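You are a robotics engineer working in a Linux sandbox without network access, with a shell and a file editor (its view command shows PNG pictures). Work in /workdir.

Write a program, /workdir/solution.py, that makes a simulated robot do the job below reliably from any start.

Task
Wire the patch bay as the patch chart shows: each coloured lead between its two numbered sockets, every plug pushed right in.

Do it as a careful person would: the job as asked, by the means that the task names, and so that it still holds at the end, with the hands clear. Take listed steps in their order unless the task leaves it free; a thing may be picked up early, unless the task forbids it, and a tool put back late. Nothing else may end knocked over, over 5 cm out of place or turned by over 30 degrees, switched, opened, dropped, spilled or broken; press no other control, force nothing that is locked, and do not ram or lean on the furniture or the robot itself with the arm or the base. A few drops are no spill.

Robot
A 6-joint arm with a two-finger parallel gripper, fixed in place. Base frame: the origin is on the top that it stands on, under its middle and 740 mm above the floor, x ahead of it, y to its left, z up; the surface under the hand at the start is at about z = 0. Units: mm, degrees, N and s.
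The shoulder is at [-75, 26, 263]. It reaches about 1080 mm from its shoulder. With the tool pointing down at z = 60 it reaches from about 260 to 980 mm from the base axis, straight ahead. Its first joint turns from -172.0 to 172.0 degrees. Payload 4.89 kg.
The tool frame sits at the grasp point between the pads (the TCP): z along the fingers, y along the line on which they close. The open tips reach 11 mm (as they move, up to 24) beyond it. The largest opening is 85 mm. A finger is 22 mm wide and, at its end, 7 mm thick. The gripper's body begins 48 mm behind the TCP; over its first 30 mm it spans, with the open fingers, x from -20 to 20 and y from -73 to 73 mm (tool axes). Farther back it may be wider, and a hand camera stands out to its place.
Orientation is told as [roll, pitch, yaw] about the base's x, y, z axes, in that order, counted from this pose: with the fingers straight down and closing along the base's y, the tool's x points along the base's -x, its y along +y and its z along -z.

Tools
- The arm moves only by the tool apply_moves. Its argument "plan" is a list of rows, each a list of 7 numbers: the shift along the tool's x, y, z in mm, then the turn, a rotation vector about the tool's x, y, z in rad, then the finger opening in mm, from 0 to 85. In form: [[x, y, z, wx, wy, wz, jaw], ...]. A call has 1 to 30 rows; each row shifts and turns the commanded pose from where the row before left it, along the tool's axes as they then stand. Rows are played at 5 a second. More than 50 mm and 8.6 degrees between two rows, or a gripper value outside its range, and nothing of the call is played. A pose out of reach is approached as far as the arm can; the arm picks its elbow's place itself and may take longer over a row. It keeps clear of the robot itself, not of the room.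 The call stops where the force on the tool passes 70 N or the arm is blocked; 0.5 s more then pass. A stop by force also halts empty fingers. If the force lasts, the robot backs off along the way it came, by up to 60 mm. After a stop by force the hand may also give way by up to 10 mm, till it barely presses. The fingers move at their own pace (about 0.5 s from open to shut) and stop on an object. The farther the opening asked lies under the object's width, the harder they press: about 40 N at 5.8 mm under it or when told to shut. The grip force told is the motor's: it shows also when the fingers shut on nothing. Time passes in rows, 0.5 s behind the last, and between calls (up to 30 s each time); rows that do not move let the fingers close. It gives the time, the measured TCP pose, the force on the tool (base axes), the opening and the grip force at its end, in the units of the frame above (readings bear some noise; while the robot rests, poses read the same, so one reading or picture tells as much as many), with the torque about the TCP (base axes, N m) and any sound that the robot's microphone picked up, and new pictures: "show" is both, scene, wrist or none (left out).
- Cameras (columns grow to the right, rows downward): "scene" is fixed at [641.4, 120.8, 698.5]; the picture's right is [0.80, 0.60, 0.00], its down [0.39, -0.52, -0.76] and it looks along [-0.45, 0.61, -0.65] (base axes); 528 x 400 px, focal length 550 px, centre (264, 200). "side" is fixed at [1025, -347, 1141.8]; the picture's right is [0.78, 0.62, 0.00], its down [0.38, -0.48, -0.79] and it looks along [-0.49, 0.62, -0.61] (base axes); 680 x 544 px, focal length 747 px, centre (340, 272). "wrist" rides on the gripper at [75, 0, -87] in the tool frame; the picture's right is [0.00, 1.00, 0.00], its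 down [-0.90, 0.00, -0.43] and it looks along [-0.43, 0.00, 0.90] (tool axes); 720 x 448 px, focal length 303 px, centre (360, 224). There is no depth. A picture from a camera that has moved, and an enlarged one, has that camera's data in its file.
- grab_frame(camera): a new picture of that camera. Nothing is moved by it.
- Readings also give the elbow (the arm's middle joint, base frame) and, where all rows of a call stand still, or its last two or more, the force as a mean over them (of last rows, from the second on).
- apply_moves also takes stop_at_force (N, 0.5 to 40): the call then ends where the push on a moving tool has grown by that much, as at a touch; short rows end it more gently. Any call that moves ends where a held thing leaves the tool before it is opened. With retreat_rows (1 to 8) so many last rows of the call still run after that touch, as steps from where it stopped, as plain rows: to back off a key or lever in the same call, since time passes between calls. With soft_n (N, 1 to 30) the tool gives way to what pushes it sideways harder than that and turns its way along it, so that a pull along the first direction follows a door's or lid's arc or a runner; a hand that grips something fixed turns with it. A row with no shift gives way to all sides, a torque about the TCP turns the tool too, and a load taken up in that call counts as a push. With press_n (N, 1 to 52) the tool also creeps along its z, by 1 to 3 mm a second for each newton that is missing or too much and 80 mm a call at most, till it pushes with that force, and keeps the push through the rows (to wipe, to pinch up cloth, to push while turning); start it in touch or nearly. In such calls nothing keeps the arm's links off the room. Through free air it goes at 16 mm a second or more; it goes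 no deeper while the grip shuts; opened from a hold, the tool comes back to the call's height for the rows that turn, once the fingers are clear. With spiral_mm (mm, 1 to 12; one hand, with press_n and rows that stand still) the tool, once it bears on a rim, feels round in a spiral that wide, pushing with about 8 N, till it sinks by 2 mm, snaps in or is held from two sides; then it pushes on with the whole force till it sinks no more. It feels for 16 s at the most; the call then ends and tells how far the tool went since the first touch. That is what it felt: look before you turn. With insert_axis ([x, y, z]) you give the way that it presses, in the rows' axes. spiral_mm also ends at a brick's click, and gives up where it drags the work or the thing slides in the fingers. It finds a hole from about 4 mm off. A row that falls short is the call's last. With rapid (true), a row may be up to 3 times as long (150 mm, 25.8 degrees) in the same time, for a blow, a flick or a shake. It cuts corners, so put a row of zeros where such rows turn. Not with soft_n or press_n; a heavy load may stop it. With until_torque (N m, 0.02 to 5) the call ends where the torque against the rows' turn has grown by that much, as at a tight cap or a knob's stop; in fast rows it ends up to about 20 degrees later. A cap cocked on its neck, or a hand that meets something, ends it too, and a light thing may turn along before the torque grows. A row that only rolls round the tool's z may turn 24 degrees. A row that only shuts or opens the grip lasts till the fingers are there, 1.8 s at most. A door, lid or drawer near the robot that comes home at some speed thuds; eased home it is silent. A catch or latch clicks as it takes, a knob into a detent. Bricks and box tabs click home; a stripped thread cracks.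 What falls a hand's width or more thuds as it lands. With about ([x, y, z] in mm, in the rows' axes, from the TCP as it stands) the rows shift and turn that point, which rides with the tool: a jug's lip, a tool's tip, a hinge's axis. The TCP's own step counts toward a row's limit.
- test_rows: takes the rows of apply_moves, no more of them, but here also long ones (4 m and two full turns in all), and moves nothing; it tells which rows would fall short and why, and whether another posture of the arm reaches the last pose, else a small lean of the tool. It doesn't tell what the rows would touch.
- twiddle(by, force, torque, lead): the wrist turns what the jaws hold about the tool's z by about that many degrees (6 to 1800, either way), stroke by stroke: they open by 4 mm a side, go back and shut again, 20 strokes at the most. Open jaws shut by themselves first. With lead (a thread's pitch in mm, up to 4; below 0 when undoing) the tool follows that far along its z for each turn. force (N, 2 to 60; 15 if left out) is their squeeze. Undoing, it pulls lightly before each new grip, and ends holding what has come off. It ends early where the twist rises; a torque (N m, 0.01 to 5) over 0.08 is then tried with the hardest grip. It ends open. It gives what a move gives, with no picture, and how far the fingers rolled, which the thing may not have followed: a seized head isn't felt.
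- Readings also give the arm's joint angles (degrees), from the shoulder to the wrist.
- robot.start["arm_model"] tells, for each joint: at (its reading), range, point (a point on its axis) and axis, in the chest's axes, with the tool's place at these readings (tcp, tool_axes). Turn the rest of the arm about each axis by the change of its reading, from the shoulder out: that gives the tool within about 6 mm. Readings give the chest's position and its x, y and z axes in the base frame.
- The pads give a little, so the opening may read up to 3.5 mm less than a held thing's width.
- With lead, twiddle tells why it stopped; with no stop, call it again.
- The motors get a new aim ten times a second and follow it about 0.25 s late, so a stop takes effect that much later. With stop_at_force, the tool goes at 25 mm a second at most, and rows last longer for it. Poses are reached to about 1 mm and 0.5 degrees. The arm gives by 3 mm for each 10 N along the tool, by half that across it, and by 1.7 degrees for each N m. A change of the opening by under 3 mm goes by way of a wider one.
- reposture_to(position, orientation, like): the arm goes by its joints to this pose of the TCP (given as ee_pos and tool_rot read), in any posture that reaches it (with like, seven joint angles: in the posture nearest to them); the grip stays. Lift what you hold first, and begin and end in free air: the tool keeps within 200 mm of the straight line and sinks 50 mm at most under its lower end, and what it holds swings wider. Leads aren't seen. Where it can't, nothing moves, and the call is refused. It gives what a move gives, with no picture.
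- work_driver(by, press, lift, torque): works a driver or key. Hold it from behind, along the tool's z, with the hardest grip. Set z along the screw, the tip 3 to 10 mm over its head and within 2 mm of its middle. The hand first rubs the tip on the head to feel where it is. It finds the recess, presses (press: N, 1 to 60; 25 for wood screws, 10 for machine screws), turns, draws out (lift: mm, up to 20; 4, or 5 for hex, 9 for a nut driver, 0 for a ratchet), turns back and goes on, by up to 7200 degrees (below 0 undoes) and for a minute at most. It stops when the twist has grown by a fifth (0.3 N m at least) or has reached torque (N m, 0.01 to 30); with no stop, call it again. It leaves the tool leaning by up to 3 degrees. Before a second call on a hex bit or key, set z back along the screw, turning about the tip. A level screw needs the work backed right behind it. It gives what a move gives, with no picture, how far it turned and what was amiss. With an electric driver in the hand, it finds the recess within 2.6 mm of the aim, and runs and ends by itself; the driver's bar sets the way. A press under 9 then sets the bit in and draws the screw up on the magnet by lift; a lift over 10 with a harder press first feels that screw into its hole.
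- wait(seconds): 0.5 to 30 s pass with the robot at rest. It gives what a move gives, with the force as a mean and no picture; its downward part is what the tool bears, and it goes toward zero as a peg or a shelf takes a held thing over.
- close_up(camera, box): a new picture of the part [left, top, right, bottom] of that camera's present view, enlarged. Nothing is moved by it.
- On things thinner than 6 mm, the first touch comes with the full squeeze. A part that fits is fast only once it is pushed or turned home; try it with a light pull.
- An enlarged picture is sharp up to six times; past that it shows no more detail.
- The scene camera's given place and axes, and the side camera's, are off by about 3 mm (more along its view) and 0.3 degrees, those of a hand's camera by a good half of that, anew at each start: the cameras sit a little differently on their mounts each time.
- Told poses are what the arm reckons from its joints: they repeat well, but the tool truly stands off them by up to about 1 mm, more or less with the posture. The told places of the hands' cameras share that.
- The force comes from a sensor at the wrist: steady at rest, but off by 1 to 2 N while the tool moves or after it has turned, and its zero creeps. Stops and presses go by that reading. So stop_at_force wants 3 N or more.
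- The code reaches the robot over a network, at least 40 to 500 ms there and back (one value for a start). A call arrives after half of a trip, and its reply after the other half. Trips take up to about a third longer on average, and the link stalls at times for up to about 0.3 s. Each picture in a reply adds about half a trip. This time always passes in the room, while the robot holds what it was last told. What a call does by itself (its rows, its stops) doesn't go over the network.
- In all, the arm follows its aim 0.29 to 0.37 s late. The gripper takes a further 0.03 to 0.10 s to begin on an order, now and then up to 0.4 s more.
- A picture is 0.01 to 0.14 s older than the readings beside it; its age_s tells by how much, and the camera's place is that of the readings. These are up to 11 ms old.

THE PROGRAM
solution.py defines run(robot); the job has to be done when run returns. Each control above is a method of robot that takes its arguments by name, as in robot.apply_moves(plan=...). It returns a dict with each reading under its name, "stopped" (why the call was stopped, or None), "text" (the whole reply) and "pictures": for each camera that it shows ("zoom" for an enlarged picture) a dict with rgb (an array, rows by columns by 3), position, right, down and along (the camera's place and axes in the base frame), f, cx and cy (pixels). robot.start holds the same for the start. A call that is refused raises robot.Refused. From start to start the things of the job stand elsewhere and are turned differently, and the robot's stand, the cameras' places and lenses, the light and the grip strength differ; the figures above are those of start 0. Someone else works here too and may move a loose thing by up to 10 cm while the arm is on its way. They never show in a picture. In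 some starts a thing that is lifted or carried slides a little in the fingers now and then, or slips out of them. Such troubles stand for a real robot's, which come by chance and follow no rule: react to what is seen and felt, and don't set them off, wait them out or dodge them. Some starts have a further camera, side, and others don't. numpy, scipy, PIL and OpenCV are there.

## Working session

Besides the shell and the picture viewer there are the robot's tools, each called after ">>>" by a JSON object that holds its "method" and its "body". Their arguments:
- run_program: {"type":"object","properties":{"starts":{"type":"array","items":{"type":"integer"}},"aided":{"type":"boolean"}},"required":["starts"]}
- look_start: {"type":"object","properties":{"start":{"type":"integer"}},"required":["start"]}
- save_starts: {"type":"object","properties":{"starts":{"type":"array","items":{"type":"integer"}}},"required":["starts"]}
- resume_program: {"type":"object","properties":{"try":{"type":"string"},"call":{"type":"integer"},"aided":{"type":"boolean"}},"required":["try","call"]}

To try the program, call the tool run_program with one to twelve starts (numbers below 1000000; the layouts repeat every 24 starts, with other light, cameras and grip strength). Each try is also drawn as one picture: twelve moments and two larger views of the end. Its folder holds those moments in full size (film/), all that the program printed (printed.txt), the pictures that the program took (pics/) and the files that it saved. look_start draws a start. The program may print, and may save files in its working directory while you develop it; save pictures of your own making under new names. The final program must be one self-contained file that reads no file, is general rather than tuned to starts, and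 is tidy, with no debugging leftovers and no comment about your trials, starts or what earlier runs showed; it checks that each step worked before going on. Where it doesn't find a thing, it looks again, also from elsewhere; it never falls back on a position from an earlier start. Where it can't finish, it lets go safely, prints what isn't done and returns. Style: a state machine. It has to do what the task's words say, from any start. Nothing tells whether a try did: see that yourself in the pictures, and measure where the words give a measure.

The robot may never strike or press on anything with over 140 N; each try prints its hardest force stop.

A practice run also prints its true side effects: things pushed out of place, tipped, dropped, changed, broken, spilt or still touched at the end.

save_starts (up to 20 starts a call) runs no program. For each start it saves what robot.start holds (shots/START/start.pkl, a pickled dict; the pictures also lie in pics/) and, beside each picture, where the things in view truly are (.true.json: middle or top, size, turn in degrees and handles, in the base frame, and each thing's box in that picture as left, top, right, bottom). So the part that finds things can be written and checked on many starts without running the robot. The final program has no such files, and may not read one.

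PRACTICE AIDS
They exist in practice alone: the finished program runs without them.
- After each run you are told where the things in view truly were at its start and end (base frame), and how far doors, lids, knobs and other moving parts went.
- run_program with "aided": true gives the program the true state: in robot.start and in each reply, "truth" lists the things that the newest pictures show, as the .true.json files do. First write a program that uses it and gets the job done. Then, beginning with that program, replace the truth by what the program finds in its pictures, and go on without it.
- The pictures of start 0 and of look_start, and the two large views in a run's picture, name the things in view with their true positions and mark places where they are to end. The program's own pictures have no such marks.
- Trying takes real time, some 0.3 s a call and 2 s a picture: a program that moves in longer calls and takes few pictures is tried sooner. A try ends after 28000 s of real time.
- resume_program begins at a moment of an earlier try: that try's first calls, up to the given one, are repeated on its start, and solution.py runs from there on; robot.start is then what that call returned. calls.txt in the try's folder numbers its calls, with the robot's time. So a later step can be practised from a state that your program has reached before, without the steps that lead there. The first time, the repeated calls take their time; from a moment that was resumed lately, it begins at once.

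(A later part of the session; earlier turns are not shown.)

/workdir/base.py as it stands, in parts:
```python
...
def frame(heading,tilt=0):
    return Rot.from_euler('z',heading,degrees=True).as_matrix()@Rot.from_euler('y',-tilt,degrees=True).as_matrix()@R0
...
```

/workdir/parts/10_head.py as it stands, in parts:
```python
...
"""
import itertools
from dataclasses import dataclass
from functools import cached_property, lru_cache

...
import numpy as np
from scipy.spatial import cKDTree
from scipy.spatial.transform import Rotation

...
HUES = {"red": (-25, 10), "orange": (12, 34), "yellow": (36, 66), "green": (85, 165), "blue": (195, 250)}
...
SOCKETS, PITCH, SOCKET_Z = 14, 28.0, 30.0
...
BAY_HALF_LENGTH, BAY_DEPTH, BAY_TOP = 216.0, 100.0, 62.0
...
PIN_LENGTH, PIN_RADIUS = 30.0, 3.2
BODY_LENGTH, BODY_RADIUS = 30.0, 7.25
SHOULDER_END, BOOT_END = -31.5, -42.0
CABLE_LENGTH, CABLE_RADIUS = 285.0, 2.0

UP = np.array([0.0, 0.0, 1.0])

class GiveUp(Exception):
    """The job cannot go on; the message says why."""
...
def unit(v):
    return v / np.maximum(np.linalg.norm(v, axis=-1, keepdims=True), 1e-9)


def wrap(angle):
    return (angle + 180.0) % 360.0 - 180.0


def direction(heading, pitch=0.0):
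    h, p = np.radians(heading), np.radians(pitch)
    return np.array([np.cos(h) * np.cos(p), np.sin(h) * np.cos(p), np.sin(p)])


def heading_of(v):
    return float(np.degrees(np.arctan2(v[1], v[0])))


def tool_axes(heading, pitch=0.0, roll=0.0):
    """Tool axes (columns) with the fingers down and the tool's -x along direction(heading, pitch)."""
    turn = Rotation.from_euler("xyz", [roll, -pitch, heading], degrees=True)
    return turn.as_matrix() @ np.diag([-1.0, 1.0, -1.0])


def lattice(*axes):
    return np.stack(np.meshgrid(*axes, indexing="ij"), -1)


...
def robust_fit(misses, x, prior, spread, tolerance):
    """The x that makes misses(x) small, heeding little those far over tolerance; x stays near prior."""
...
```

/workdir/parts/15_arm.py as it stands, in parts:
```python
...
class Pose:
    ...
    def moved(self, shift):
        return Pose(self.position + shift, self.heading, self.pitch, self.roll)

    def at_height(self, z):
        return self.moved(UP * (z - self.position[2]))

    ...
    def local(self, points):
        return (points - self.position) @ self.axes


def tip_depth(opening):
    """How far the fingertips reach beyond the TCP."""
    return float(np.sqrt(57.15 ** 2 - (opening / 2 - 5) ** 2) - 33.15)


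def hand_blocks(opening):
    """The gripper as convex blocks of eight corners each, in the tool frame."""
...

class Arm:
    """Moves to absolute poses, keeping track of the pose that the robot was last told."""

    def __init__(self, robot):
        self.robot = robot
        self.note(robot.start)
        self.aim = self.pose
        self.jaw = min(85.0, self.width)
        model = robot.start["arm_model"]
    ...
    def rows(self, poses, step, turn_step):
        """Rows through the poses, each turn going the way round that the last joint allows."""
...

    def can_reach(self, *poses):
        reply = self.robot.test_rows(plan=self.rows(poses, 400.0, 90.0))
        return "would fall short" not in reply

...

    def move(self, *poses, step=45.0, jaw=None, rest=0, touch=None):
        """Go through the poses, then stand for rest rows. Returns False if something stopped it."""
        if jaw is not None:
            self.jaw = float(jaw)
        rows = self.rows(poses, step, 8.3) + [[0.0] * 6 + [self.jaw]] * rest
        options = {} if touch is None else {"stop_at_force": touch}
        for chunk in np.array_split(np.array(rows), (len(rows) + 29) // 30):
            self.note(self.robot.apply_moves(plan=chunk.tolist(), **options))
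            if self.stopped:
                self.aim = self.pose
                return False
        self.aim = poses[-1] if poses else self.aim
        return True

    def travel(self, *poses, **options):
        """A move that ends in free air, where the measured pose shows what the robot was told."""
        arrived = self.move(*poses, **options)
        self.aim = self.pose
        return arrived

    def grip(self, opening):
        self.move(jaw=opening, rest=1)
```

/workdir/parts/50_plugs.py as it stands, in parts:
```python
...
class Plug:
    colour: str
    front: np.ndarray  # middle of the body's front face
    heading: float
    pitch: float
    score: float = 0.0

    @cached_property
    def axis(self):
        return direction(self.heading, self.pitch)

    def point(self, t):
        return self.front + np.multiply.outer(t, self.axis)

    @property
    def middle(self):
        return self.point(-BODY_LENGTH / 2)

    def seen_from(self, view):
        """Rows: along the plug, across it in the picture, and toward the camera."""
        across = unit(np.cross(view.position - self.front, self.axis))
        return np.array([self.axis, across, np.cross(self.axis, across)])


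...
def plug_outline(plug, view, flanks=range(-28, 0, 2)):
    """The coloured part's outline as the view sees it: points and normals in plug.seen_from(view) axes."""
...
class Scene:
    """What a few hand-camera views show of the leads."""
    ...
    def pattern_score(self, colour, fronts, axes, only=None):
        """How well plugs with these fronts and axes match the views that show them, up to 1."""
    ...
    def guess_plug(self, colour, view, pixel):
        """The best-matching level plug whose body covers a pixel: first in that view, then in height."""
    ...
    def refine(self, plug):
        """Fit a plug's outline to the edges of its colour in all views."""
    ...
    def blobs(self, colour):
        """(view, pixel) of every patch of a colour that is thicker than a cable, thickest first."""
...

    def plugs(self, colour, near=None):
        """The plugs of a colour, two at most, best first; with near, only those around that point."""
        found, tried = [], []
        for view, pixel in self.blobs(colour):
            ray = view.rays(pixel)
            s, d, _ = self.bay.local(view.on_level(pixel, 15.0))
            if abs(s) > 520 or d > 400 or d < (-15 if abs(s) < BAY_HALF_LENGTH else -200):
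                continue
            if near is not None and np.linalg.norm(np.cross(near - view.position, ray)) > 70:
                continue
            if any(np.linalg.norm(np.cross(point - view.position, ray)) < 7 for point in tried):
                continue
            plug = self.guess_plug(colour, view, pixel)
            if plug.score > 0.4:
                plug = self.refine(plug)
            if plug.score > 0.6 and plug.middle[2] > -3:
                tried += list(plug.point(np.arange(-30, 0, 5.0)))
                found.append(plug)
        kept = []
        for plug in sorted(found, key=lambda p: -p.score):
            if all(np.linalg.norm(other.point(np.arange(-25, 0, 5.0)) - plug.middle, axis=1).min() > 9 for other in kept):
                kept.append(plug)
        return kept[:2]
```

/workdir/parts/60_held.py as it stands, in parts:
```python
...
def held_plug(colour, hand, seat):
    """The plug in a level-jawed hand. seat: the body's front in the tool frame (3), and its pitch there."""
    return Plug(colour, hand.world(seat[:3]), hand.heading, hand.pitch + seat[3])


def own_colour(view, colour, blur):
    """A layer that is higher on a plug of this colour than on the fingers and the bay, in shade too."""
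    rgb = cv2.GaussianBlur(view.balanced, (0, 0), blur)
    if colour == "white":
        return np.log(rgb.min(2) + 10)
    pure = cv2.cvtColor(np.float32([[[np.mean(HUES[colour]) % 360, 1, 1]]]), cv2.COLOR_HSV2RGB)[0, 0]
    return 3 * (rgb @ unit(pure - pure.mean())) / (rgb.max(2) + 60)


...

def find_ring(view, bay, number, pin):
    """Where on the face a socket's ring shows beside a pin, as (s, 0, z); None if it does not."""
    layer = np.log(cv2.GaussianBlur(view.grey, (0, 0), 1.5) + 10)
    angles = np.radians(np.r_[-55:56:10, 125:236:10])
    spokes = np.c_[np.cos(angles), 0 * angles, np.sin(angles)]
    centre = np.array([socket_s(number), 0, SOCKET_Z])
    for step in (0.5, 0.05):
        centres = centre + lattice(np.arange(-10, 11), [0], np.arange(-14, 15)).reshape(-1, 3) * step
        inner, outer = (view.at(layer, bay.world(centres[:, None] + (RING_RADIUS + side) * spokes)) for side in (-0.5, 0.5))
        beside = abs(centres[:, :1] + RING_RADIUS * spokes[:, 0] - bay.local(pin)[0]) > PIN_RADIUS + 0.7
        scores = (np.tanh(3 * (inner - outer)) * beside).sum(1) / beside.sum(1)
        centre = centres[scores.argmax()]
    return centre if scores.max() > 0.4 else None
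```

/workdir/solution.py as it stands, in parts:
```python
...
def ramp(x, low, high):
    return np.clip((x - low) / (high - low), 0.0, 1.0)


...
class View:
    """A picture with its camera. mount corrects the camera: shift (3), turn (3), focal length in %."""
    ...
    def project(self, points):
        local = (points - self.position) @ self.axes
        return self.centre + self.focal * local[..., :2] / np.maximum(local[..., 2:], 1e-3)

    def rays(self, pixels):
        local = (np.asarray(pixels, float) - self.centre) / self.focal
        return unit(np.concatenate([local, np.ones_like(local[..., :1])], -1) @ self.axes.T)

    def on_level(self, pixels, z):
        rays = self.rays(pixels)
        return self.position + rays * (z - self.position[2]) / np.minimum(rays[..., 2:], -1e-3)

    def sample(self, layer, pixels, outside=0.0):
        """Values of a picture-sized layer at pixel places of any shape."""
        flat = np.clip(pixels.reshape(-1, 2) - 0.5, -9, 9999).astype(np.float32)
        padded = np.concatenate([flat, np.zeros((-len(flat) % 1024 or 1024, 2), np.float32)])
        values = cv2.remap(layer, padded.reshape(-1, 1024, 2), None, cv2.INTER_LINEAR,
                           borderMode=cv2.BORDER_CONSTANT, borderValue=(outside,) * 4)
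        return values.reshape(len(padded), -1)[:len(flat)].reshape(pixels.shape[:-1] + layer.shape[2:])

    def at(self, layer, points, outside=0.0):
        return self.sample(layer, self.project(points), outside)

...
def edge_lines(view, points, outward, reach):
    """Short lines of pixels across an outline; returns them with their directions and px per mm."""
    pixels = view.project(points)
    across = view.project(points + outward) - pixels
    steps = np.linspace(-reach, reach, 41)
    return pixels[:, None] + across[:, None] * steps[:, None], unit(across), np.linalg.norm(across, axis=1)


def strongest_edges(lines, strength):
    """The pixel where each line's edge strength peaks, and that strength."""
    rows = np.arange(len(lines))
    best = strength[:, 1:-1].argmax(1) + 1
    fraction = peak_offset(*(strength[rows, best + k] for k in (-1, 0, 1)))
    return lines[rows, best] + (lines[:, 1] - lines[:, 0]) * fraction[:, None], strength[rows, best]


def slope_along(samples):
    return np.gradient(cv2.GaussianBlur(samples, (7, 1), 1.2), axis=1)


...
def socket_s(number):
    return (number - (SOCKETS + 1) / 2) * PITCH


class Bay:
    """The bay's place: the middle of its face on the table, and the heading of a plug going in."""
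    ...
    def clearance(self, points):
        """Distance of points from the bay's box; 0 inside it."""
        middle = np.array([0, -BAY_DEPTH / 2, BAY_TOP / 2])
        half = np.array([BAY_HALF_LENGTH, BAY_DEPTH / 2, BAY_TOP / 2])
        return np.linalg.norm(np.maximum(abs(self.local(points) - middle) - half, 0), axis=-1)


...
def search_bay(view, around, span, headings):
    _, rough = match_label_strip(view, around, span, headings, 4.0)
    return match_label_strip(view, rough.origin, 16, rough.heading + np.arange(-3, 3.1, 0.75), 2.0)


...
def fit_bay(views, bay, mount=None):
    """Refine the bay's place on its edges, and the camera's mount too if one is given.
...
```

```bash
cd /workdir && python3 - <<'E'
s=open('parts/60_held.py').read()
a=s.index("def own_colour"); b=s.index("def find_ring")
s=s[:a]+'''def own_colour(view, colour):
    """A layer that is higher on a plug of this colour than on the fingers and the bay, in shade too."""
    rgb = cv2.GaussianBlur(view.balanced, (0, 0), 1.2)
    if colour == "white":
        return 1.5 * np.log(rgb.min(2) + 40)
    pure = cv2.cvtColor(np.float32([[[np.mean(HUES[colour]) % 360, 1, 1]]]), cv2.COLOR_HSV2RGB)[0, 0]
    return 4 * (rgb @ unit(pure - pure.mean())) / (rgb.max(2) + 100)


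def gauge_seat(views, colour, seat, touching=None):
    """Measure how a plug sits in the fingers, from views of it before different backgrounds.

    touching is the bay, if the pin rests on its face in the last view.
    Returns the seat and the share of the plug's outline that was found.
    """
    def outline(x):
        plug = held_plug(colour, view.hand, x)
        return plug.front, plug.seen_from(view), *plug_outline(plug, view, (-30, -3, -1))

    def misses(x):
        plug = held_plug(colour, view.hand, x)
        edges = ((view.project(plug.front + points @ plug.seen_from(view)) - pixels) * normals).sum(1)
        return np.r_[edges[seen], [touching.local(plug.point(PIN_LENGTH))[1]] * 12 if touching else []]

    view, best = views[-1], (-np.inf, seat)
    layer = np.min([own_colour(one, colour) for one in views], axis=0)
    ray = unit(seat[:3] - view.hand.local(view.position))
    shifts = lattice(np.arange(-11, 11, 0.5), np.arange(-2, 2.1, 0.5), [-4, 0, 4]).reshape(-1, 3)
    shifts = shifts @ np.array([np.cross(ray, [0, 1, 0]), [0, 1, 0], ray])
    for pitch in np.arange(-27, 40, 1.5):
        front, basis, points, outward = outline(np.r_[seat[:3], pitch])
        world = front + points @ basis + (shifts @ view.hand.axes.T)[:, None]
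        inner, outer = (view.at(layer, world + side * outward @ basis) for side in (-0.5, 0.5))
        scores = np.tanh(3 * (inner - outer)).mean(1) - 0.001 * abs(pitch - seat[3])
        if scores.max() > best[0]:
            best = (scores.max(), np.r_[seat[:3] + shifts[scores.argmax()], pitch])

    x = best[1]
    for reach in (1.2, 0.9):
        front, basis, points, outward = outline(x)
        lines, normals, _ = edge_lines(view, front + points @ basis, outward @ basis, reach)
        own = view.sample(layer, lines)
        pixels, _ = strongest_edges(lines, -slope_along(own))
        seen = own[:, :20].max(1) - own[:, 21:].min(1) > 0.15
        x = robust_fit(misses, x, seat, [4, 2, 2, 10], 0.9)
    return x, float((abs(misses(x)[:seen.sum()]) < 2.5).sum() / len(seen))


'''+s[b:]
s=s.replace('''    """Where on the face a socket's ring shows beside a pin, as (s, 0, z); None if it does not."""''','''    """The middle of a socket whose ring shows on both sides of a pin; None if it does not."""''')
s=s.replace("    return centre if scores.max() > 0.4 else None","    return view.on_level(view.project(bay.world(centre)), SOCKET_Z) if scores.max() > 0.4 else None")
open('parts/60_held.py','w').write(s)

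s=open('parts/50_plugs.py').read()
a=s.index("    def plugs(self")
s=s[:a]+'''    def plugs(self, colour, near=None, expected=()):
        """The plugs of a colour, two at most, best first; with near, only those around that point."""
        def consider(guess):
            plug = self.refine(guess) if guess.score > 0.4 else guess
            if plug.score > 0.55 and plug.middle[2] > -3:
                found.append(plug)

        found = []
        for plug in expected:
            consider(replace(plug, score=self.pattern_score(colour, plug.front[None], plug.axis[None])[0]))
        for view, pixel in self.blobs(colour):
            ray = view.rays(pixel)
            s, d, _ = self.bay.local(view.on_level(pixel, 15.0))
            if abs(s) > 520 or d > 400 or d < (-15 if abs(s) < BAY_HALF_LENGTH else -200):
                continue
            if near is not None and np.linalg.norm(np.cross(near - view.position, ray)) > 70:
                continue
            if all(np.linalg.norm(np.cross(plug.core - view.position, ray), axis=1).min() > 7 for plug in found):
                consider(self.guess_plug(colour, view, pixel))
        kept = []
        for plug in sorted(found, key=lambda p: -p.score):
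            if all(np.linalg.norm(other.core - plug.middle, axis=1).min() > 9 for other in kept):
                kept.append(plug)
        return kept[:2]

    def clutter(self, plug):
        """Points, 6 cubic mm each, of whatever other parts of leads lie beside a plug."""
        grid = lattice(np.arange(-42, 8, 2.0), np.outer(np.arange(9.5, 40, 1.5), (-1, 1)).ravel(), np.arange(2, 60, 2.0))
        axes = np.array([direction(plug.heading), direction(plug.heading + 90), UP])
        points = plug.front * [1, 1, 0] + grid.reshape(-1, 3) @ axes
        for view, layers in zip(self.views, self.layers):
            points = points[(view.at(layers["any"], points) > 0.4) | (view.at(layers["shown"], points) < 0.5)]
        votes = [sum(view.at(layers[colour], points) > 0.4 for view, layers in zip(self.views, self.layers)) for colour in COLOURS]
        pins = [other.point(np.arange(0, PIN_LENGTH, 0.5)) + aside * direction(other.heading + 90)
                for colour in COLOURS for other in self.plugs(colour, plug.middle)
                if np.linalg.norm(other.middle - plug.middle) > 9 for aside in (-2.5, 0, 2.5)]
        return np.concatenate([points[np.max(votes, axis=0) >= 2], *pins])


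'''
s=s.replace('''    def seen_from(self''','''    @property
    def core(self):
        return self.point(np.linspace(-BODY_LENGTH + 3, -3, 6))

    def seen_from(self''')
open('parts/50_plugs.py','w').write(s)
s=open('parts/10_head.py').read()
s=s.replace("import dataclass","import dataclass, replace").replace("from scipy.spatial import cKDTree\n","from scipy.spatial.distance import cdist\n").replace("import itertools\n","import itertools\nfrom collections import Counter\n")
open('parts/10_head.py','w').write(s)

s=open('parts/15_arm.py').read()
a=s.index("    def can_reach"); b=s.index("    def move(")
s=s[:a]+'''    def can_reach(self, pose):
        """Whether the arm reaches a pose with a little to spare."""
        out = self.outward(pose.position)
        if 340 < np.linalg.norm(out) < 780 and abs(pose.pitch) < 20:
            return True
        beyond = pose.moved(4 * unit(out) * np.sign(np.linalg.norm(out) - 550))
        return "would fall short" not in self.robot.test_rows(plan=self.rows([beyond], 400.0, 90.0))

    def within_reach(self, pose):
        """The pose, drawn toward the middle of the arm's range as far as it needs."""
        out = self.outward(pose.position)
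        inward = unit(out) * np.sign(550 - np.linalg.norm(out))
        for _ in range(12):
            if self.can_reach(pose.moved(-8 * inward)):
                break
            pose = pose.moved(25 * inward)
        return pose

'''+s[b:]
s=s.replace('''class Arm:''','''def hand_points(opening):
    """Points all over the gripper, in the tool frame."""
    shares = [np.c_[1 - part, part] for part in (np.linspace(0, 1, count) for count in (8, 3, 3))]
    return np.concatenate([np.einsum("ai,bj,ck,ijkx->abcx", *shares, block).reshape(-1, 3) for block in hand_blocks(opening)])


class Arm:''')
open('parts/15_arm.py','w').write(s)
E
cat > parts/70_plan.py <<'E'
# ---------------------------------------------------------------- what to move next, and how to grip it

@dataclass
class Errand:
    """One plug to move: into a socket, or, without one, to a spot on the table."""
    plug: Plug
    socket: int = None
    spot: Plug = None
    lane: float = None  # where along the bay the hanging other plug is set down; None if that one is plugged in


def facing_bay(bay, colour, s, d, z=BODY_RADIUS):
    return Plug(colour, bay.world([s, d, z]), bay.heading, 0.0)


def seated_plug(bay, colour, number):
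    return facing_bay(bay, colour, socket_s(number), 0.0, SOCKET_Z)


def socket_of(bay, plug):
    """The socket that a plug's pin is in, or None."""
    s, d, z = bay.local(plug.front)
    number = int(np.clip(round(s / PITCH + (SOCKETS + 1) / 2), 1, SOCKETS))
    inside = abs(s - socket_s(number)) < 5 and d < PIN_LENGTH - 3 and abs(z - SOCKET_Z) < 9
    return number if inside and abs(wrap(plug.heading - bay.heading)) < 15 else None


def lead_path(plugs):
    """A lead seen from above, from tip to tip, its cable taken as a smooth curve of the right length."""
    a, b, steps = plugs[0], plugs[-1], np.arange(PIN_LENGTH, BOOT_END, -6.0)
    u = np.linspace(0, 1, 50)[:, None]
    chord = a.point(BOOT_END) + u * u * (3 - 2 * u) * (b.point(BOOT_END) - a.point(BOOT_END))
    curves = chord - np.arange(0, 700, 25)[:, None, None] * u * (1 - u) * ((1 - u) * a.axis + u * b.axis)
    lengths = np.linalg.norm(np.diff(curves, axis=1), axis=2).sum(1)
    return np.concatenate([a.point(steps), curves[abs(lengths - CABLE_LENGTH).argmin()], b.point(steps[::-1])])[:, :2]


def trapped(plug, loop):
    """How surely a loose plug, with the start of its cable, lies under a plugged lead's loop: 0 to 1."""
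    outline = loop.astype(np.float32)
    depth = [cv2.pointPolygonTest(outline, tuple(map(float, plug.point(t)[:2])), True) + margin
             for t, margin in ((-6, 22), (-29, 22), (-60, 8), (-90, 8))]
    return float(ramp(max(depth), -6, 10))


def burying(loop, plugs):
    """The trouble that a loop makes for a loose lead: little while one plug stays free to pull it out by."""
    caught = [trapped(plug, loop) for plug in plugs] or [0.0]
    return max(caught) + BURIED * 2 * min(caught)


def crowding(plug, paths, spread):
    """How much of other leads lies about a plug's body; 1 is about one cable right through it."""
    gaps = cdist(plug.core[:, :2], np.concatenate(paths)).min(0) if paths else np.array([])
    return float(np.exp(-0.5 * (gaps / spread) ** 2).sum() * 6 / (24 + 2.5 * spread))


class Planner:
    """Chooses the next errand, so that no loop is laid over a lead that has yet to be picked up."""

    def __init__(self, bay, chart, plugs, home, failures, laid):
        self.bay, self.chart, self.home, self.failures, self.laid = bay, chart, home, failures, laid
        self.loose = {c: [p for p in plugs[c] if home.get(socket_of(bay, p)) != c] for c in COLOURS}
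        self.vacant = {c: [n for n in chart[c] if n not in home] for c in COLOURS}
        self.taken = {socket_of(bay, p): p for c in COLOURS for p in self.loose[c]}
        self.paths = {c: lead_path(plugs[c]) for c in COLOURS if plugs[c]}
        self.loops = {c: lead_path([seated_plug(bay, c, n) for n in chart[c]]) for c in COLOURS}

    def others(self, colour):
        return [path for c, path in self.paths.items() if c != colour]

    def awkwardness(self, plug):
        """How hard a plug promises to be to pick up."""
        under = sum(trapped(plug, self.paths[c]) for c in self.paths if not self.vacant[c])
        failed = sum(np.linalg.norm(place - plug.middle) < 12 for place in self.failures)
        near_bay = ramp(-self.bay.clearance(plug.middle), -45, -15)
        return 3 * under + 2 * crowding(plug, self.others(plug.colour), 14) + 2 * near_bay + 4 * failed

    def lanes(self, plug, s, d):
        """(cost, lane) for setting down the other plug, on its own side, when this one goes to (s, d)."""
        sides = [np.sign((other.middle - plug.middle) @ direction(plug.heading - 90))
                 for other in self.loose[plug.colour] if other is not plug] or [-1, 1]
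        for side, offset in itertools.product(sides, range(45, 110, 15)):
            landing = facing_bay(self.bay, plug.colour, s + side * offset, d + LANDING_BEHIND)
            if abs(s + side * offset) < WORK_HALF_LENGTH:
                yield crowding(landing, self.others(plug.colour), 22) + 0.003 * offset, s + side * offset

    def ways_in(self, colour):
        """(cost, errand) for each way of plugging in one more end of a lead."""
        for plug, number in itertools.product(self.loose[colour], self.vacant[colour]):
            if self.taken.get(number, plug) is not plug:
                continue
            cost, s = self.awkwardness(plug), socket_s(number)
            if len(self.vacant[colour]) == 1 or all(socket_of(self.bay, p) for p in self.loose[colour]):
                yield cost, Errand(plug, number)
            elif not any(socket_of(self.bay, p) for p in self.loose[colour] if p is not plug):
                toward_other = np.mean(self.vacant[colour]) - number
                for extra, lane in self.lanes(plug, s, STANDOFF):
                    yield cost + extra + 3 * ((lane - s) * toward_other < 0), Errand(plug, number, lane=lane)

    def ways_aside(self, colour, needed_by, waiting):
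        """(cost, errand) for each way of laying a loose lead clear of another lead's loop."""
        for plug in self.loose[colour]:
            cost = self.awkwardness(plug)
            for s, d in itertools.product(np.arange(-WORK_HALF_LENGTH, WORK_HALF_LENGTH + 1, 15), (STANDOFF + 5, STANDOFF + 35)):
                spot = facing_bay(self.bay, colour, s, d)
                for extra, lane in sorted(self.lanes(plug, s, d))[:1]:
                    ends = [spot, facing_bay(self.bay, colour, lane, d + LANDING_BEHIND)]
                    later = sum(burying(self.loops[c], ends) for c in waiting if c != colour)
                    extra += 2 * crowding(spot, self.others(colour), 18) + burying(self.loops[needed_by], ends)
                    yield cost + extra + 0.05 * later, Errand(plug, spot=spot, lane=lane)

    def harm(self, first, second):
        """The trouble in wiring one lead before another."""
        lies_on_it = second in self.laid and cdist(self.paths[first], self.paths[second]).min() < 8
        half_done = len(self.vacant[second]) < len(self.vacant[first])
        return burying(self.loops[first], self.loose[second]) + 3 * lies_on_it + 12 * half_done

    def next_errand(self, may_lay_aside):
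        ways = {c: min(self.ways_in(c), key=lambda way: way[0], default=None) for c in COLOURS}
        waiting = [c for c in COLOURS if ways[c]]
        if not waiting:
            return None
        harm = {pair: self.harm(*pair) for pair in itertools.permutations(waiting, 2)}

        def total(order):
            return 0.5 * ways[order[0]][0] + sum(harm[first, second] * 0.9 ** order.index(first)
                                                 for first, second in itertools.combinations(order, 2))

        first, *rest = min(itertools.permutations(waiting), key=total)
        if may_lay_aside and len(self.vacant[first]) == 2:
            aside = [way for c in rest if len(self.vacant[c]) == 2 and burying(self.loops[first], self.loose[c]) > BURIED
                     for way in self.ways_aside(c, first, waiting)]
            if aside:
                return min(aside, key=lambda way: way[0])[1]
        return ways[first][1]


@dataclass
class Grasp:
    cost: float
    pose: Pose
    opening: float
    seat: np.ndarray


def in_the_way(points, opening):
    """How many cables' worth of points (tool frame) the fingers would pinch or land on."""
    height = tip_depth(opening) - points[:, 2]
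    beyond = abs(points[:, 1]) - opening / 2
    weight = np.select([beyond < 2.5, beyond < 8.5, (beyond < 15) & (height > 6)], [3.0, 1.5, 0.3])
    return float((weight * (abs(points[:, 0]) < 12.5) * (height > -0.5)).sum() / 100)


def grasps(plug, clutter, lean_pitch, lean_roll):
    """Ways of gripping a plug's body from above, with the camera on the cable's side."""
    axes = tool_axes(plug.heading, plug.pitch + lean_pitch, lean_roll)
    for opening in (19.0, 22.0, 25.0, 30.0):
        tips = np.concatenate(hand_blocks(opening)[:2]).reshape(-1, 3) @ axes.T
        play = opening / 2 - BODY_RADIUS
        for back, depth, aside in itertools.product((14.5, 17.5, 21, 25), (6.5, 3.2), np.linspace(1.5 - play, play - 1.5, 5)):
            position = plug.point(-back) - axes @ [0, aside, tip_depth(2 * BODY_RADIUS) - depth]
            raised = max(0.0, 0.7 - (position + tips)[:, 2].min()) / -axes[2, 2]
            pose = Pose(position - raised * axes[:, 2], plug.heading, plug.pitch + lean_pitch, lean_roll)
            cost = (in_the_way(pose.local(clutter), opening) + 0.02 * abs(back - 17.5) + 0.12 * (6.5 - depth + raised)
                    + 0.08 * max(0.0, 4.5 - play + abs(aside)) + 0.003 * opening)
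            if depth - raised > 1.5:
                yield Grasp(cost, pose, opening, np.r_[pose.local(plug.front) * [1, 0, 1], -lean_pitch])


E
cat > parts/80_job.py <<'E'
# ---------------------------------------------------------------- the job

class Job:
    """The state machine. Each state is a method that returns the next state, or None at the end."""

    def __init__(self, robot):
        self.robot, self.arm = robot, Arm(robot)
        self.mount = np.zeros(7)
        self.bay = self.chart = None
        self.plugs = {colour: [] for colour in COLOURS}
        self.home = {}  # socket: the colour of the plug that was pushed right into it
        self.failures = []  # places where a grip failed
        self.laid = []  # colours of the leads that were laid aside
        self.attempts = Counter()
        self.errand = self.grasp = self.seat = self.backdrop = None

    def run(self):
        state = self.find_bay
        try:
            while state:
                dstate(self, state)  #DEV
                state = state()
        except (GiveUp, self.robot.Refused) as reason:
            self.stand_down(reason)

    # -- helpers

    def attempt(self, what, limit):
        """Count one more try at something, and give up beyond the limit."""
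        self.attempts[what] += 1
        if self.attempts[what] > limit:
            raise GiveUp(f"could not {what}")
        return self.attempts[what] - 1

    def over_bay(self, s, d, z, turn=0.0, pitch=0.0):
        return Pose(self.bay.world([s, d, z]), self.bay.heading + turn, pitch)

    def picture(self, box=None):
        reply = self.robot.close_up(camera="wrist", box=box) if box else self.robot.grab_frame(camera="wrist")
        dtruth(reply)  #DEV
        return View(next(iter(reply["pictures"].values())), self.mount, self.arm.pose, self.arm.width)

    def look(self, pose, jaw=None):
        self.arm.travel(self.arm.within_reach(pose), jaw=jaw, rest=1)
        return self.picture()

    def rise(self, z, step=45.0):
        if self.arm.pose.position[2] < z - 5:
            self.arm.travel(self.arm.within_reach(self.arm.pose.at_height(z)), step=step)

    def holding(self):
        return abs(self.arm.width - 2 * BODY_RADIUS) < 1.6

    def pose_for(self, tip):
        """The hand's pose that has the held plug level, square to the bay, with its tip at (s, d, z)."""
        pose = Pose(np.zeros(3), self.bay.heading, -self.seat[3])
        return pose.moved(self.bay.world(tip) - held_plug("", pose, self.seat).point(PIN_LENGTH))

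    def tip(self):
        return self.bay.local(held_plug("", self.arm.pose, self.seat).point(PIN_LENGTH))

    def let_go(self):
        self.arm.grip(RELEASE_OPENING)
        self.seat = None
        self.arm.travel(self.arm.aim.moved(-45 * self.arm.aim.axes[:, 2]), step=15)
        self.rise(CARRY_Z)

    def track_bay(self, views):
        """Follow a small shift of the bay; False if the views do not show it about where it was."""
        bay, _, confirmed = fit_bay(views, self.bay)
        dlog('  track', confirmed, self.bay.local(bay.origin), wrap(bay.heading - self.bay.heading))  #DEV
        if confirmed > 0.6:
            self.bay = bay
        return confirmed > 0.6

    def bay_viewpoints(self):
        """Poses to look for the bay from: where the fixed cameras suggest, then all over the table."""
        hints = []
        for camera in set(self.robot.start["pictures"]) - {"wrist"}:
            view = View(self.robot.grab_frame(camera=camera)["pictures"][camera])
            score, bay = search_bay(view, view.on_level(view.centre, BAY_TOP), 500, np.arange(0, 360, 4.0))
            turn = 180 * (bay.local(view.position)[1] < 0)
            hints.append((score, bay.world([0, -20, 0]), bay.heading + turn))
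        for _, middle, heading in sorted(hints, key=lambda hint: -hint[0]):
            yield Pose(middle - 80 * direction(heading) + UP * HANG_Z, heading)
        ahead = heading_of(self.arm.outward(self.arm.pose.position))
        for swing, reach in itertools.product((0, 25, 50, 25, 0, -25, -50), (450, 700)):
            yield Pose(self.arm.column + reach * direction(ahead + swing) + UP * HANG_Z, ahead + swing + 90)

    # -- states: getting to know the place

    def find_bay(self):
        self.attempt("keep track of the bay", 8)
        self.rise(HANG_Z)
        known = [self.over_bay(0, 60, HANG_Z)] if self.bay else []
        for pose in itertools.chain(known, self.bay_viewpoints()):
            view = self.look(pose)
            score, bay = search_bay(view, view.on_level(view.centre, BAY_TOP), 260, np.arange(0, 360, 4.0))
            bay, _, confirmed = fit_bay([view], bay)
            dlog('  bay', score, confirmed, bay.origin, bay.heading)  #DEV
            if score > 0.6 and confirmed > 0.45:
                self.bay = bay
                return self.approach if self.seat is not None else self.survey if self.chart else self.calibrate
        raise GiveUp("the patch bay was not found")

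    def calibrate(self):
        """Find how the hand camera sits on its mount, from views of the bay."""
        views = [self.picture()]
        for place in ((0, 120, 130, 0, 40), (110, 70, 115, 25, 10), (0, 45, 110), (-110, 70, 115, -25, 10)):
            views.append(self.look(self.over_bay(*place)))
        bay, mount, _ = fit_bay(views, self.bay, self.mount)
        dlog('  cal', mount, [fit_bay([view], bay)[2] for view in views]); dsave('cal', self, views)  #DEV
        if any(np.linalg.norm(fit_bay([view], bay)[0].origin - bay.origin) > 2 for view in views) or not self.track_bay(views[:1]):
            return self.find_bay
        self.bay, self.mount = bay, mount
        return self.read_chart

    def read_chart(self):
        """Read the chart from one place after another, until two readings agree."""
        readings = []
        for s, z, turn, pitch in ((0, 255, 0, 70), (-50, 235, 0, 74), (70, 255, 0, 74), (0, 290, 0, 62),
                                  (-130, 255, -20, 70), (140, 255, 20, 70), (0, 200, 0, 80)):
            self.rise(200)
            view = self.look(self.over_bay(s, 130, z, turn, pitch))
            reading = read_chart(view, self.bay)
            dlog('  chart', reading); dsave('chart', self, [view])  #DEV
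            if reading and reading in readings:
                self.chart = reading
                self.arm.travel(self.over_bay(s, 130, SURVEY_Z))
                return self.survey
            readings.append(reading)
        raise GiveUp("the patch chart could not be read")

    def survey(self):
        """Find all plugs, and check that those plugged in so far are still right in."""
        self.rise(CARRY_Z)
        views = []
        for places in (((-200, 140), (0, 100), (180, 140)), ((230, 20), (0, 220), (-260, 40))):
            if self.bay.local(self.arm.pose.position)[0] * places[0][0] < 0:
                places = places[::-1]
            views += [self.look(self.over_bay(s, d, SURVEY_Z, pitch=-5), jaw=85) for s, d in places]
            if not self.track_bay(views):
                return self.find_bay
            scene = Scene(views, self.bay)
            for colour in COLOURS:
                expected = [seated_plug(self.bay, colour, n) for n in self.chart[colour]]
                self.plugs[colour] = scene.plugs(colour, expected=expected)
            dsave('survey', self, views); dplugs(self)  #DEV
            if all(len(plugs) == 2 for plugs in self.plugs.values()):
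                break
        for number, colour in list(self.home.items()):
            gaps = [self.bay.local(p.front)[1] for p in self.plugs[colour] if socket_of(self.bay, p) == number]
            if (gaps[0] > 4.5) if gaps else len(self.plugs[colour]) == 2:
                dlog('  !!! no longer home', number, gaps)  #DEV
                del self.home[number]
        return self.choose

    def choose(self):
        if len(self.home) == 2 * len(COLOURS):
            return self.finish
        self.attempt("finish in a reasonable number of moves", 45)
        planner = Planner(self.bay, self.chart, self.plugs, self.home, self.failures, self.laid)
        self.errand = planner.next_errand(may_lay_aside=len(self.laid) < 3)
        derrand(self)  #DEV
        if self.errand is None:
            self.attempt("find the remaining plugs", 2)
            return self.survey
        self.attempts["line the plug up"] = 0
        return self.inspect

    # -- states: picking a plug up

    def inspect(self):
        """Look at the chosen plug from three sides and work out a grip."""
        plug = self.errand.plug
        above = Pose(plug.middle, plug.heading).at_height(max(CARRY_Z, plug.middle[2] + 85))
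        sides = [above.world(np.array([-55.0, aside, 0.0])) for aside in (-60, 60)]
        limit = max(WORK_HALF_LENGTH, abs(self.bay.local(plug.middle)[0]))
        excess = sum(s - np.clip(s, -limit, limit) for s in self.bay.local(np.array(sides))[:, 0])
        sides.sort(key=lambda place: np.linalg.norm(place - self.arm.pose.position))
        views = [self.look(Pose(place - excess * self.bay.axes[:, 0], plug.heading, -5), jaw=30) for place in sides]
        views.append(self.look(above))
        scene = Scene(views, self.bay)
        found = [p for p in scene.plugs(plug.colour, plug.middle) if np.linalg.norm(p.middle - plug.middle) < 14]
        dsave('close', self, views)  #DEV
        if not found or scene.pattern_score(plug.colour, found[0].front[None], found[0].axis[None], views[-1]) < 0.35:
            self.failures.append(plug.middle)
            return self.survey
        plug = found[0]
        dplug(self, plug)  #DEV
        if plug.middle[2] < BODY_RADIUS + 1.5 and abs(plug.pitch) < 4:
            plug = replace(plug, front=plug.front * [1, 1, 0] + UP * BODY_RADIUS, pitch=0.0)
        self.errand.plug, clutter = plug, scene.clutter(plug)
        for lean in sorted(itertools.product((0, 4, -4, 8, 14), (0, 4, -4, 8, -8, 13, -13)), key=np.linalg.norm):
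            clear = (g for g in sorted(grasps(plug, clutter, *lean), key=lambda g: g.cost)
                     if self.bay.clearance(g.pose.world(hand_points(g.opening))).min() > 2)
            self.grasp = next(clear, None)
            if self.grasp and self.arm.can_reach(self.grasp.pose):
                dlog('  grasp', lean, 'cost', self.grasp.cost, 'open', self.grasp.opening, self.grasp.seat, len(clutter))  #DEV
                return self.take
        self.failures.append(plug.middle)
        return self.choose

    def take(self):
        arm, pose = self.arm, self.grasp.pose
        back = -pose.axes[:, 2]
        arm.travel(pose.moved(65 * back), jaw=self.grasp.opening)
        arm.move(pose.moved(20 * back), step=15)
        arm.move(pose, step=2.5, touch=6)
        short = (arm.pose.position - pose.position) @ back
        dlog('  down short', short, arm.stopped, arm.force)  #DEV
        if self.grasp.seat[2] + short < tip_depth(2 * BODY_RADIUS) - 1:
            arm.grip(0)
            dlog('  width', arm.width)  #DEV
            if self.holding():
                self.seat = self.grasp.seat + [0, 0, short, 0]
                return self.lift
        self.failures.append(self.errand.plug.middle)
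        self.let_go()
        return self.survey

    def lift(self):
        """Lift the plug; a lead with no end plugged in is lifted until it hangs, and set down on top of all else."""
        arm, errand = self.arm, self.errand
        if socket_of(self.bay, errand.plug):
            arm.move(arm.aim.moved(-STANDOFF * self.bay.inward), step=4)
        arm.travel(arm.aim.moved(-75 * arm.aim.axes[:, 2]), step=15)
        dlog('  lifted', arm.width, arm.force)  #DEV
        if errand.lane is not None and self.holding():
            d = self.bay.local(errand.spot.front)[1] if errand.spot else STANDOFF
            s = np.clip(self.bay.local(arm.pose.position)[0], -WORK_HALF_LENGTH, WORK_HALF_LENGTH)
            over_lane = self.over_bay(errand.lane, d - self.seat[0], HANG_Z)
            for pose in (self.over_bay(s, STANDOFF + 20, HANG_Z), over_lane, over_lane.at_height(CARRY_Z + 60)):
                if self.holding():
                    arm.travel(arm.within_reach(pose), step=22, rest=2)
                    dlog('  carried', arm.width, arm.force, arm.stopped)  #DEV
        if not self.holding():
            return self.recover
        return self.approach if errand.socket else self.lay_down

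    def lay_down(self):
        spot = self.errand.spot
        down = self.pose_for(self.bay.local(spot.point(PIN_LENGTH)) + [0, 0, 0.5])
        self.arm.travel(down.at_height(CARRY_Z), down.moved(30 * UP), step=22)
        self.arm.move(down, step=2.5, touch=4)
        self.let_go()
        self.laid.append(spot.colour)
        return self.survey

    def recover(self):
        """The plug is gone or sits badly: lower whatever is left in the fingers, let go and look again."""
        dlog('  !!! recover', self.arm.width, self.arm.stopped)  #DEV
        if self.arm.width > 2:
            self.rise(CARRY_Z)
            s = np.clip(self.bay.local(self.arm.pose.position)[0], -WORK_HALF_LENGTH, WORK_HALF_LENGTH)
            self.arm.travel(self.over_bay(s, 130, CARRY_Z), self.over_bay(s, 130, 70), step=22)
            self.arm.move(self.over_bay(s, 130, 28), step=3, touch=4)
        self.let_go()
        return self.survey

    # -- states: plugging in

    def approach(self):
        """Bring the pin before its socket, a little high, and measure how the plug sits in the fingers."""
        arm, s = self.arm, socket_s(self.errand.socket)
        self.attempts["line the plug up"] += 1
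        if self.attempts["line the plug up"] > 4:
            return self.recover
        self.rise(CARRY_Z)
        arm.travel(self.over_bay(s, 42, 122), step=25, rest=1)
        if not self.holding():
            return self.recover
        self.backdrop = self.picture(HELD_BOX)
        before = self.pose_for([s, 16, SOCKET_Z + TOUCH_HEIGHT + 6])
        arm.travel(before.at_height(CARRY_Z - 10), step=25)
        if not arm.travel(before, step=5, touch=6):
            return self.find_bay if self.holding() else self.recover
        view = self.picture(HELD_BOX)
        seat, found = gauge_seat([self.backdrop, view], self.errand.plug.colour, self.seat)
        dlog('  gauge', self.seat, seat, found); dsave('held', self, [self.backdrop, view])  #DEV
        if found < 0.5 or not self.holding():
            return self.approach
        self.seat = seat
        seated = self.pose_for([s, -PIN_LENGTH, SOCKET_Z])
        if self.bay.clearance(seated.world(hand_points(RELEASE_OPENING))).min() < 1 or abs(seat[3]) > 22:
            return self.recover
        return self.line_up

    def line_up(self):
        """Rest the pin on the face above the socket, where one picture shows just how the two lie."""
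        arm, number = self.arm, self.errand.socket
        s, z = socket_s(number), SOCKET_Z + TOUCH_HEIGHT
        if arm.travel(self.pose_for([s, 5, z]), step=3, touch=4) and arm.move(self.pose_for([s, -7, z]), step=1, touch=4):
            arm.travel(self.pose_for([s, 14, z]), step=5)
            return self.find_bay
        view = self.picture(HELD_BOX)
        ring = find_ring(view, self.bay, number, self.bay.world(self.tip()))
        dlog('  touch', self.tip(), None if ring is None else self.bay.local(ring) - [s, 0, 30]); dsave('touch', self, [self.backdrop, view])  #DEV
        arm.travel(arm.pose.moved(-4 * self.bay.inward))
        if ring is None:
            arm.travel(arm.pose.moved(-10 * self.bay.inward))
            return self.find_bay
        self.bay = Bay(*(ring - s * self.bay.axes[:, 0])[:2], self.bay.heading)
        seat, found = gauge_seat([self.backdrop, view], self.errand.plug.colour, self.seat, touching=self.bay)
        dlog('  gauge2', seat, found)  #DEV
        if found < 0.5 or abs(seat[3] - self.seat[3]) > 4:
            arm.travel(arm.pose.moved(-10 * self.bay.inward))
            return self.approach
        self.seat = seat
        return self.insert

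    def insert(self):
        """Slide the pin halfway in, ease off what pushes it sideways, and push until it snaps home."""
        arm, s = self.arm, socket_s(self.errand.socket)
        arm.travel(self.pose_for([s, 3, SOCKET_Z]), step=6, rest=2)
        unloaded = arm.force
        arm.move(self.pose_for([s, -13, SOCKET_Z]), step=1.5, touch=7, rest=2)
        sideways = (arm.force - unloaded) @ self.bay.axes
        dlog('  half', self.tip() - [s, 0, 30], sideways, arm.stopped)  #DEV
        if self.tip()[1] < -6:
            give = self.bay.axes @ np.clip(sideways / [5.5, np.inf, 3.5] * (abs(sideways) > 2.5), -1.5, 1.5)
            home = arm.aim.moved(give + self.bay.inward * ((self.pose_for([s, -PIN_LENGTH, SOCKET_Z]).position - arm.aim.position) @ self.bay.inward))
            for beyond in (3.0, 4.2, 5.5, 7.0, 8.5):
                arm.move(home.moved(beyond * self.bay.inward), step=2.5, rest=2)
                dlog('  push', beyond, self.tip() - [s, 0, 30], (arm.force - unloaded) @ self.bay.axes, arm.heard, arm.stopped)  #DEV
                if "snap" in arm.heard or "click" in arm.heard:
                    return self.release
        arm.travel(arm.pose.moved((self.tip()[1] - 14) * self.bay.inward), step=4)
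        return self.approach

    def release(self):
        self.arm.move(self.arm.pose)
        self.home[self.errand.socket] = self.errand.plug.colour
        self.let_go()
        return self.survey

    # -- states: the end

    def finish(self):
        self.rise(SURVEY_Z)
        print("All leads are plugged in as the chart shows.")

    def stand_down(self, reason):
        """Put down what is held, clear the hand and say what is left."""
        try:
            if self.seat is not None:
                self.recover()
            self.rise(SURVEY_Z)
        except self.robot.Refused:
            pass
        left = [f"{c} {n}" for c, numbers in (self.chart or {}).items() for n in numbers if n not in self.home]
        print(f"Stopped: {reason}. Not plugged in: {', '.join(left) or 'any lead'}.")


def run(robot):
    Job(robot).run()
E
python3 - <<'E'
s=open('/workdir/parts/10_head.py').read()
s=s.replace("UP = np.array",'''# Heights of the TCP: clear of the bay, for a survey, and with a whole lead hanging free.
CARRY_Z, SURVEY_Z, HANG_Z = 105.0, 250.0, 380.0
WORK_HALF_LENGTH = 255.0  # leads are set down no farther than this from the bay's middle
STANDOFF = 45.0  # from the face to the body of a plug that is not yet going in
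LANDING_BEHIND = 110.0  # a hanging plug comes to lie this far behind the held one
TOUCH_HEIGHT = 11.0  # the pin feels for the face this far above its socket
RELEASE_OPENING = 18.5  # the fingers still fit between two neighbouring plugs
HELD_BOX = [240, 215, 480, 375]  # the part of the hand camera's view that shows a held plug
BURIED = 5.0  # planning cost above which a lead is laid aside rather than covered

UP = np.array''')
open('/workdir/parts/10_head.py','w').write(s)
E
cat > devhook.py <<'E'


# ---- dev hooks
import pickle as _pk, time as _time, traceback as _tb
cv2.setNumThreads(1)
np.set_printoptions(precision=1,suppress=True,linewidth=200)
_N=[0]; _TRUTH={}; _T0=_time.time(); _CALLS=[0]
def dlog(*a):
    with open('log.txt','a') as f: print(*[round(float(x),2) if isinstance(x,(float,np.floating)) else x[:60] if isinstance(x,str) and x.startswith('stopped') else x for x in a],file=f)
def dtruth(r):
    T=r.get('truth') or []
    _TRUTH['last']=T
def dstate(job,state): dlog('%s t=%.0f cpu=%.0f call=%d'%(state.__name__.upper(),_time.time()-_T0,_time.process_time(),_CALLS[0]))
def _pl(job,p):
    s,d,z=job.bay.local(p.front); return '%s(%.0f,%.0f,%.0f h%.0f p%.0f %.2f)'%(p.colour[0],s,d,z,wrap(p.heading-job.bay.heading),p.pitch,p.score)
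def dplug(job,p): dlog('  plug',_pl(job,p))
def dplugs(job): dlog('  ',' '.join((_pl(job,p) if job.home.get(socket_of(job.bay,p))!=c else '%s%d:%.1f'%(c[0],socket_of(job.bay,p),job.bay.local(p.front)[1])) for c in COLOURS for p in job.plugs[c]),'MISSING' if sum(map(len,job.plugs.values()))<12 else '')
def derrand(job):
    e=job.errand
    dlog('  errand',e and (_pl(job,e.plug),e.socket,e.spot and _pl(job,e.spot),e.lane and float(e.lane)))
def dsave(tag,job,views,**kw):
    _N[0]+=1
    vs=[dict(picture={**v.picture,'rgb':cv2.imencode('.jpg',np.ascontiguousarray(v.picture['rgb']),[cv2.IMWRITE_JPEG_QUALITY,97,cv2.IMWRITE_JPEG_SAMPLING_FACTOR,0x111111])[1]},hand=(v.hand.position,v.hand.heading,v.hand.pitch,v.hand.roll),opening=v.opening) for v in views]
    e=job.errand
    _pk.dump(dict(views=vs,truth=_TRUTH.get('last'),bay=(*job.bay.origin[:2],job.bay.heading),mount=job.mount,seat=job.seat,home=dict(job.home),chart=job.chart,
        plug=e and (e.plug.colour,e.plug.front,e.plug.heading,e.plug.pitch),socket=e and e.socket,**kw),open('d%03d_%s.pkl'%(_N[0],tag),'wb'))
    dlog('  saved d%03d_%s'%(_N[0],tag))
class _Count:
    def __init__(s,r): s.r=r; s.start=r.start; s.Refused=r.Refused
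    def __getattr__(s,n):
        def f(**k):
            _CALLS[0]+=1
            r=getattr(s.r,n)(**k)
            if r.get('heard') and r['heard']!='snap': dlog('  !!! heard',r['heard'])
            if r.get('stopped') and 'as much as was asked' not in r['stopped']: dlog('  !!! stop:',' '+r['stopped'][:200],r.get('contact_force'))
            return r
        return f
_run=run
def run(robot):
    try: _run(_Count(robot))
    except Exception:
        dlog(_tb.format_exc()); print(_tb.format_exc()[-400:])
    dlog('END t=%.0f cpu=%.0f'%(_time.time()-_T0,_time.process_time()))
E
cat > build.sh <<'E'
#!/bin/bash
cd /workdir
if [ "$1" = dev ]; then cat parts/*.py devhook.py > solution.py; else cat parts/*.py | grep -v '#DEV' > solution.py; fi
python3 -c "import ast;ast.parse(open('solution.py').read());import solution" && wc -l solution.py
E
chmod +x build.sh; ./build.sh dev; df -h /workdir | tail -1; du -sh runs
```

```text
1396 solution.py
/dev/vda        252G  1.7G   80G   3% /
135M	runs
```

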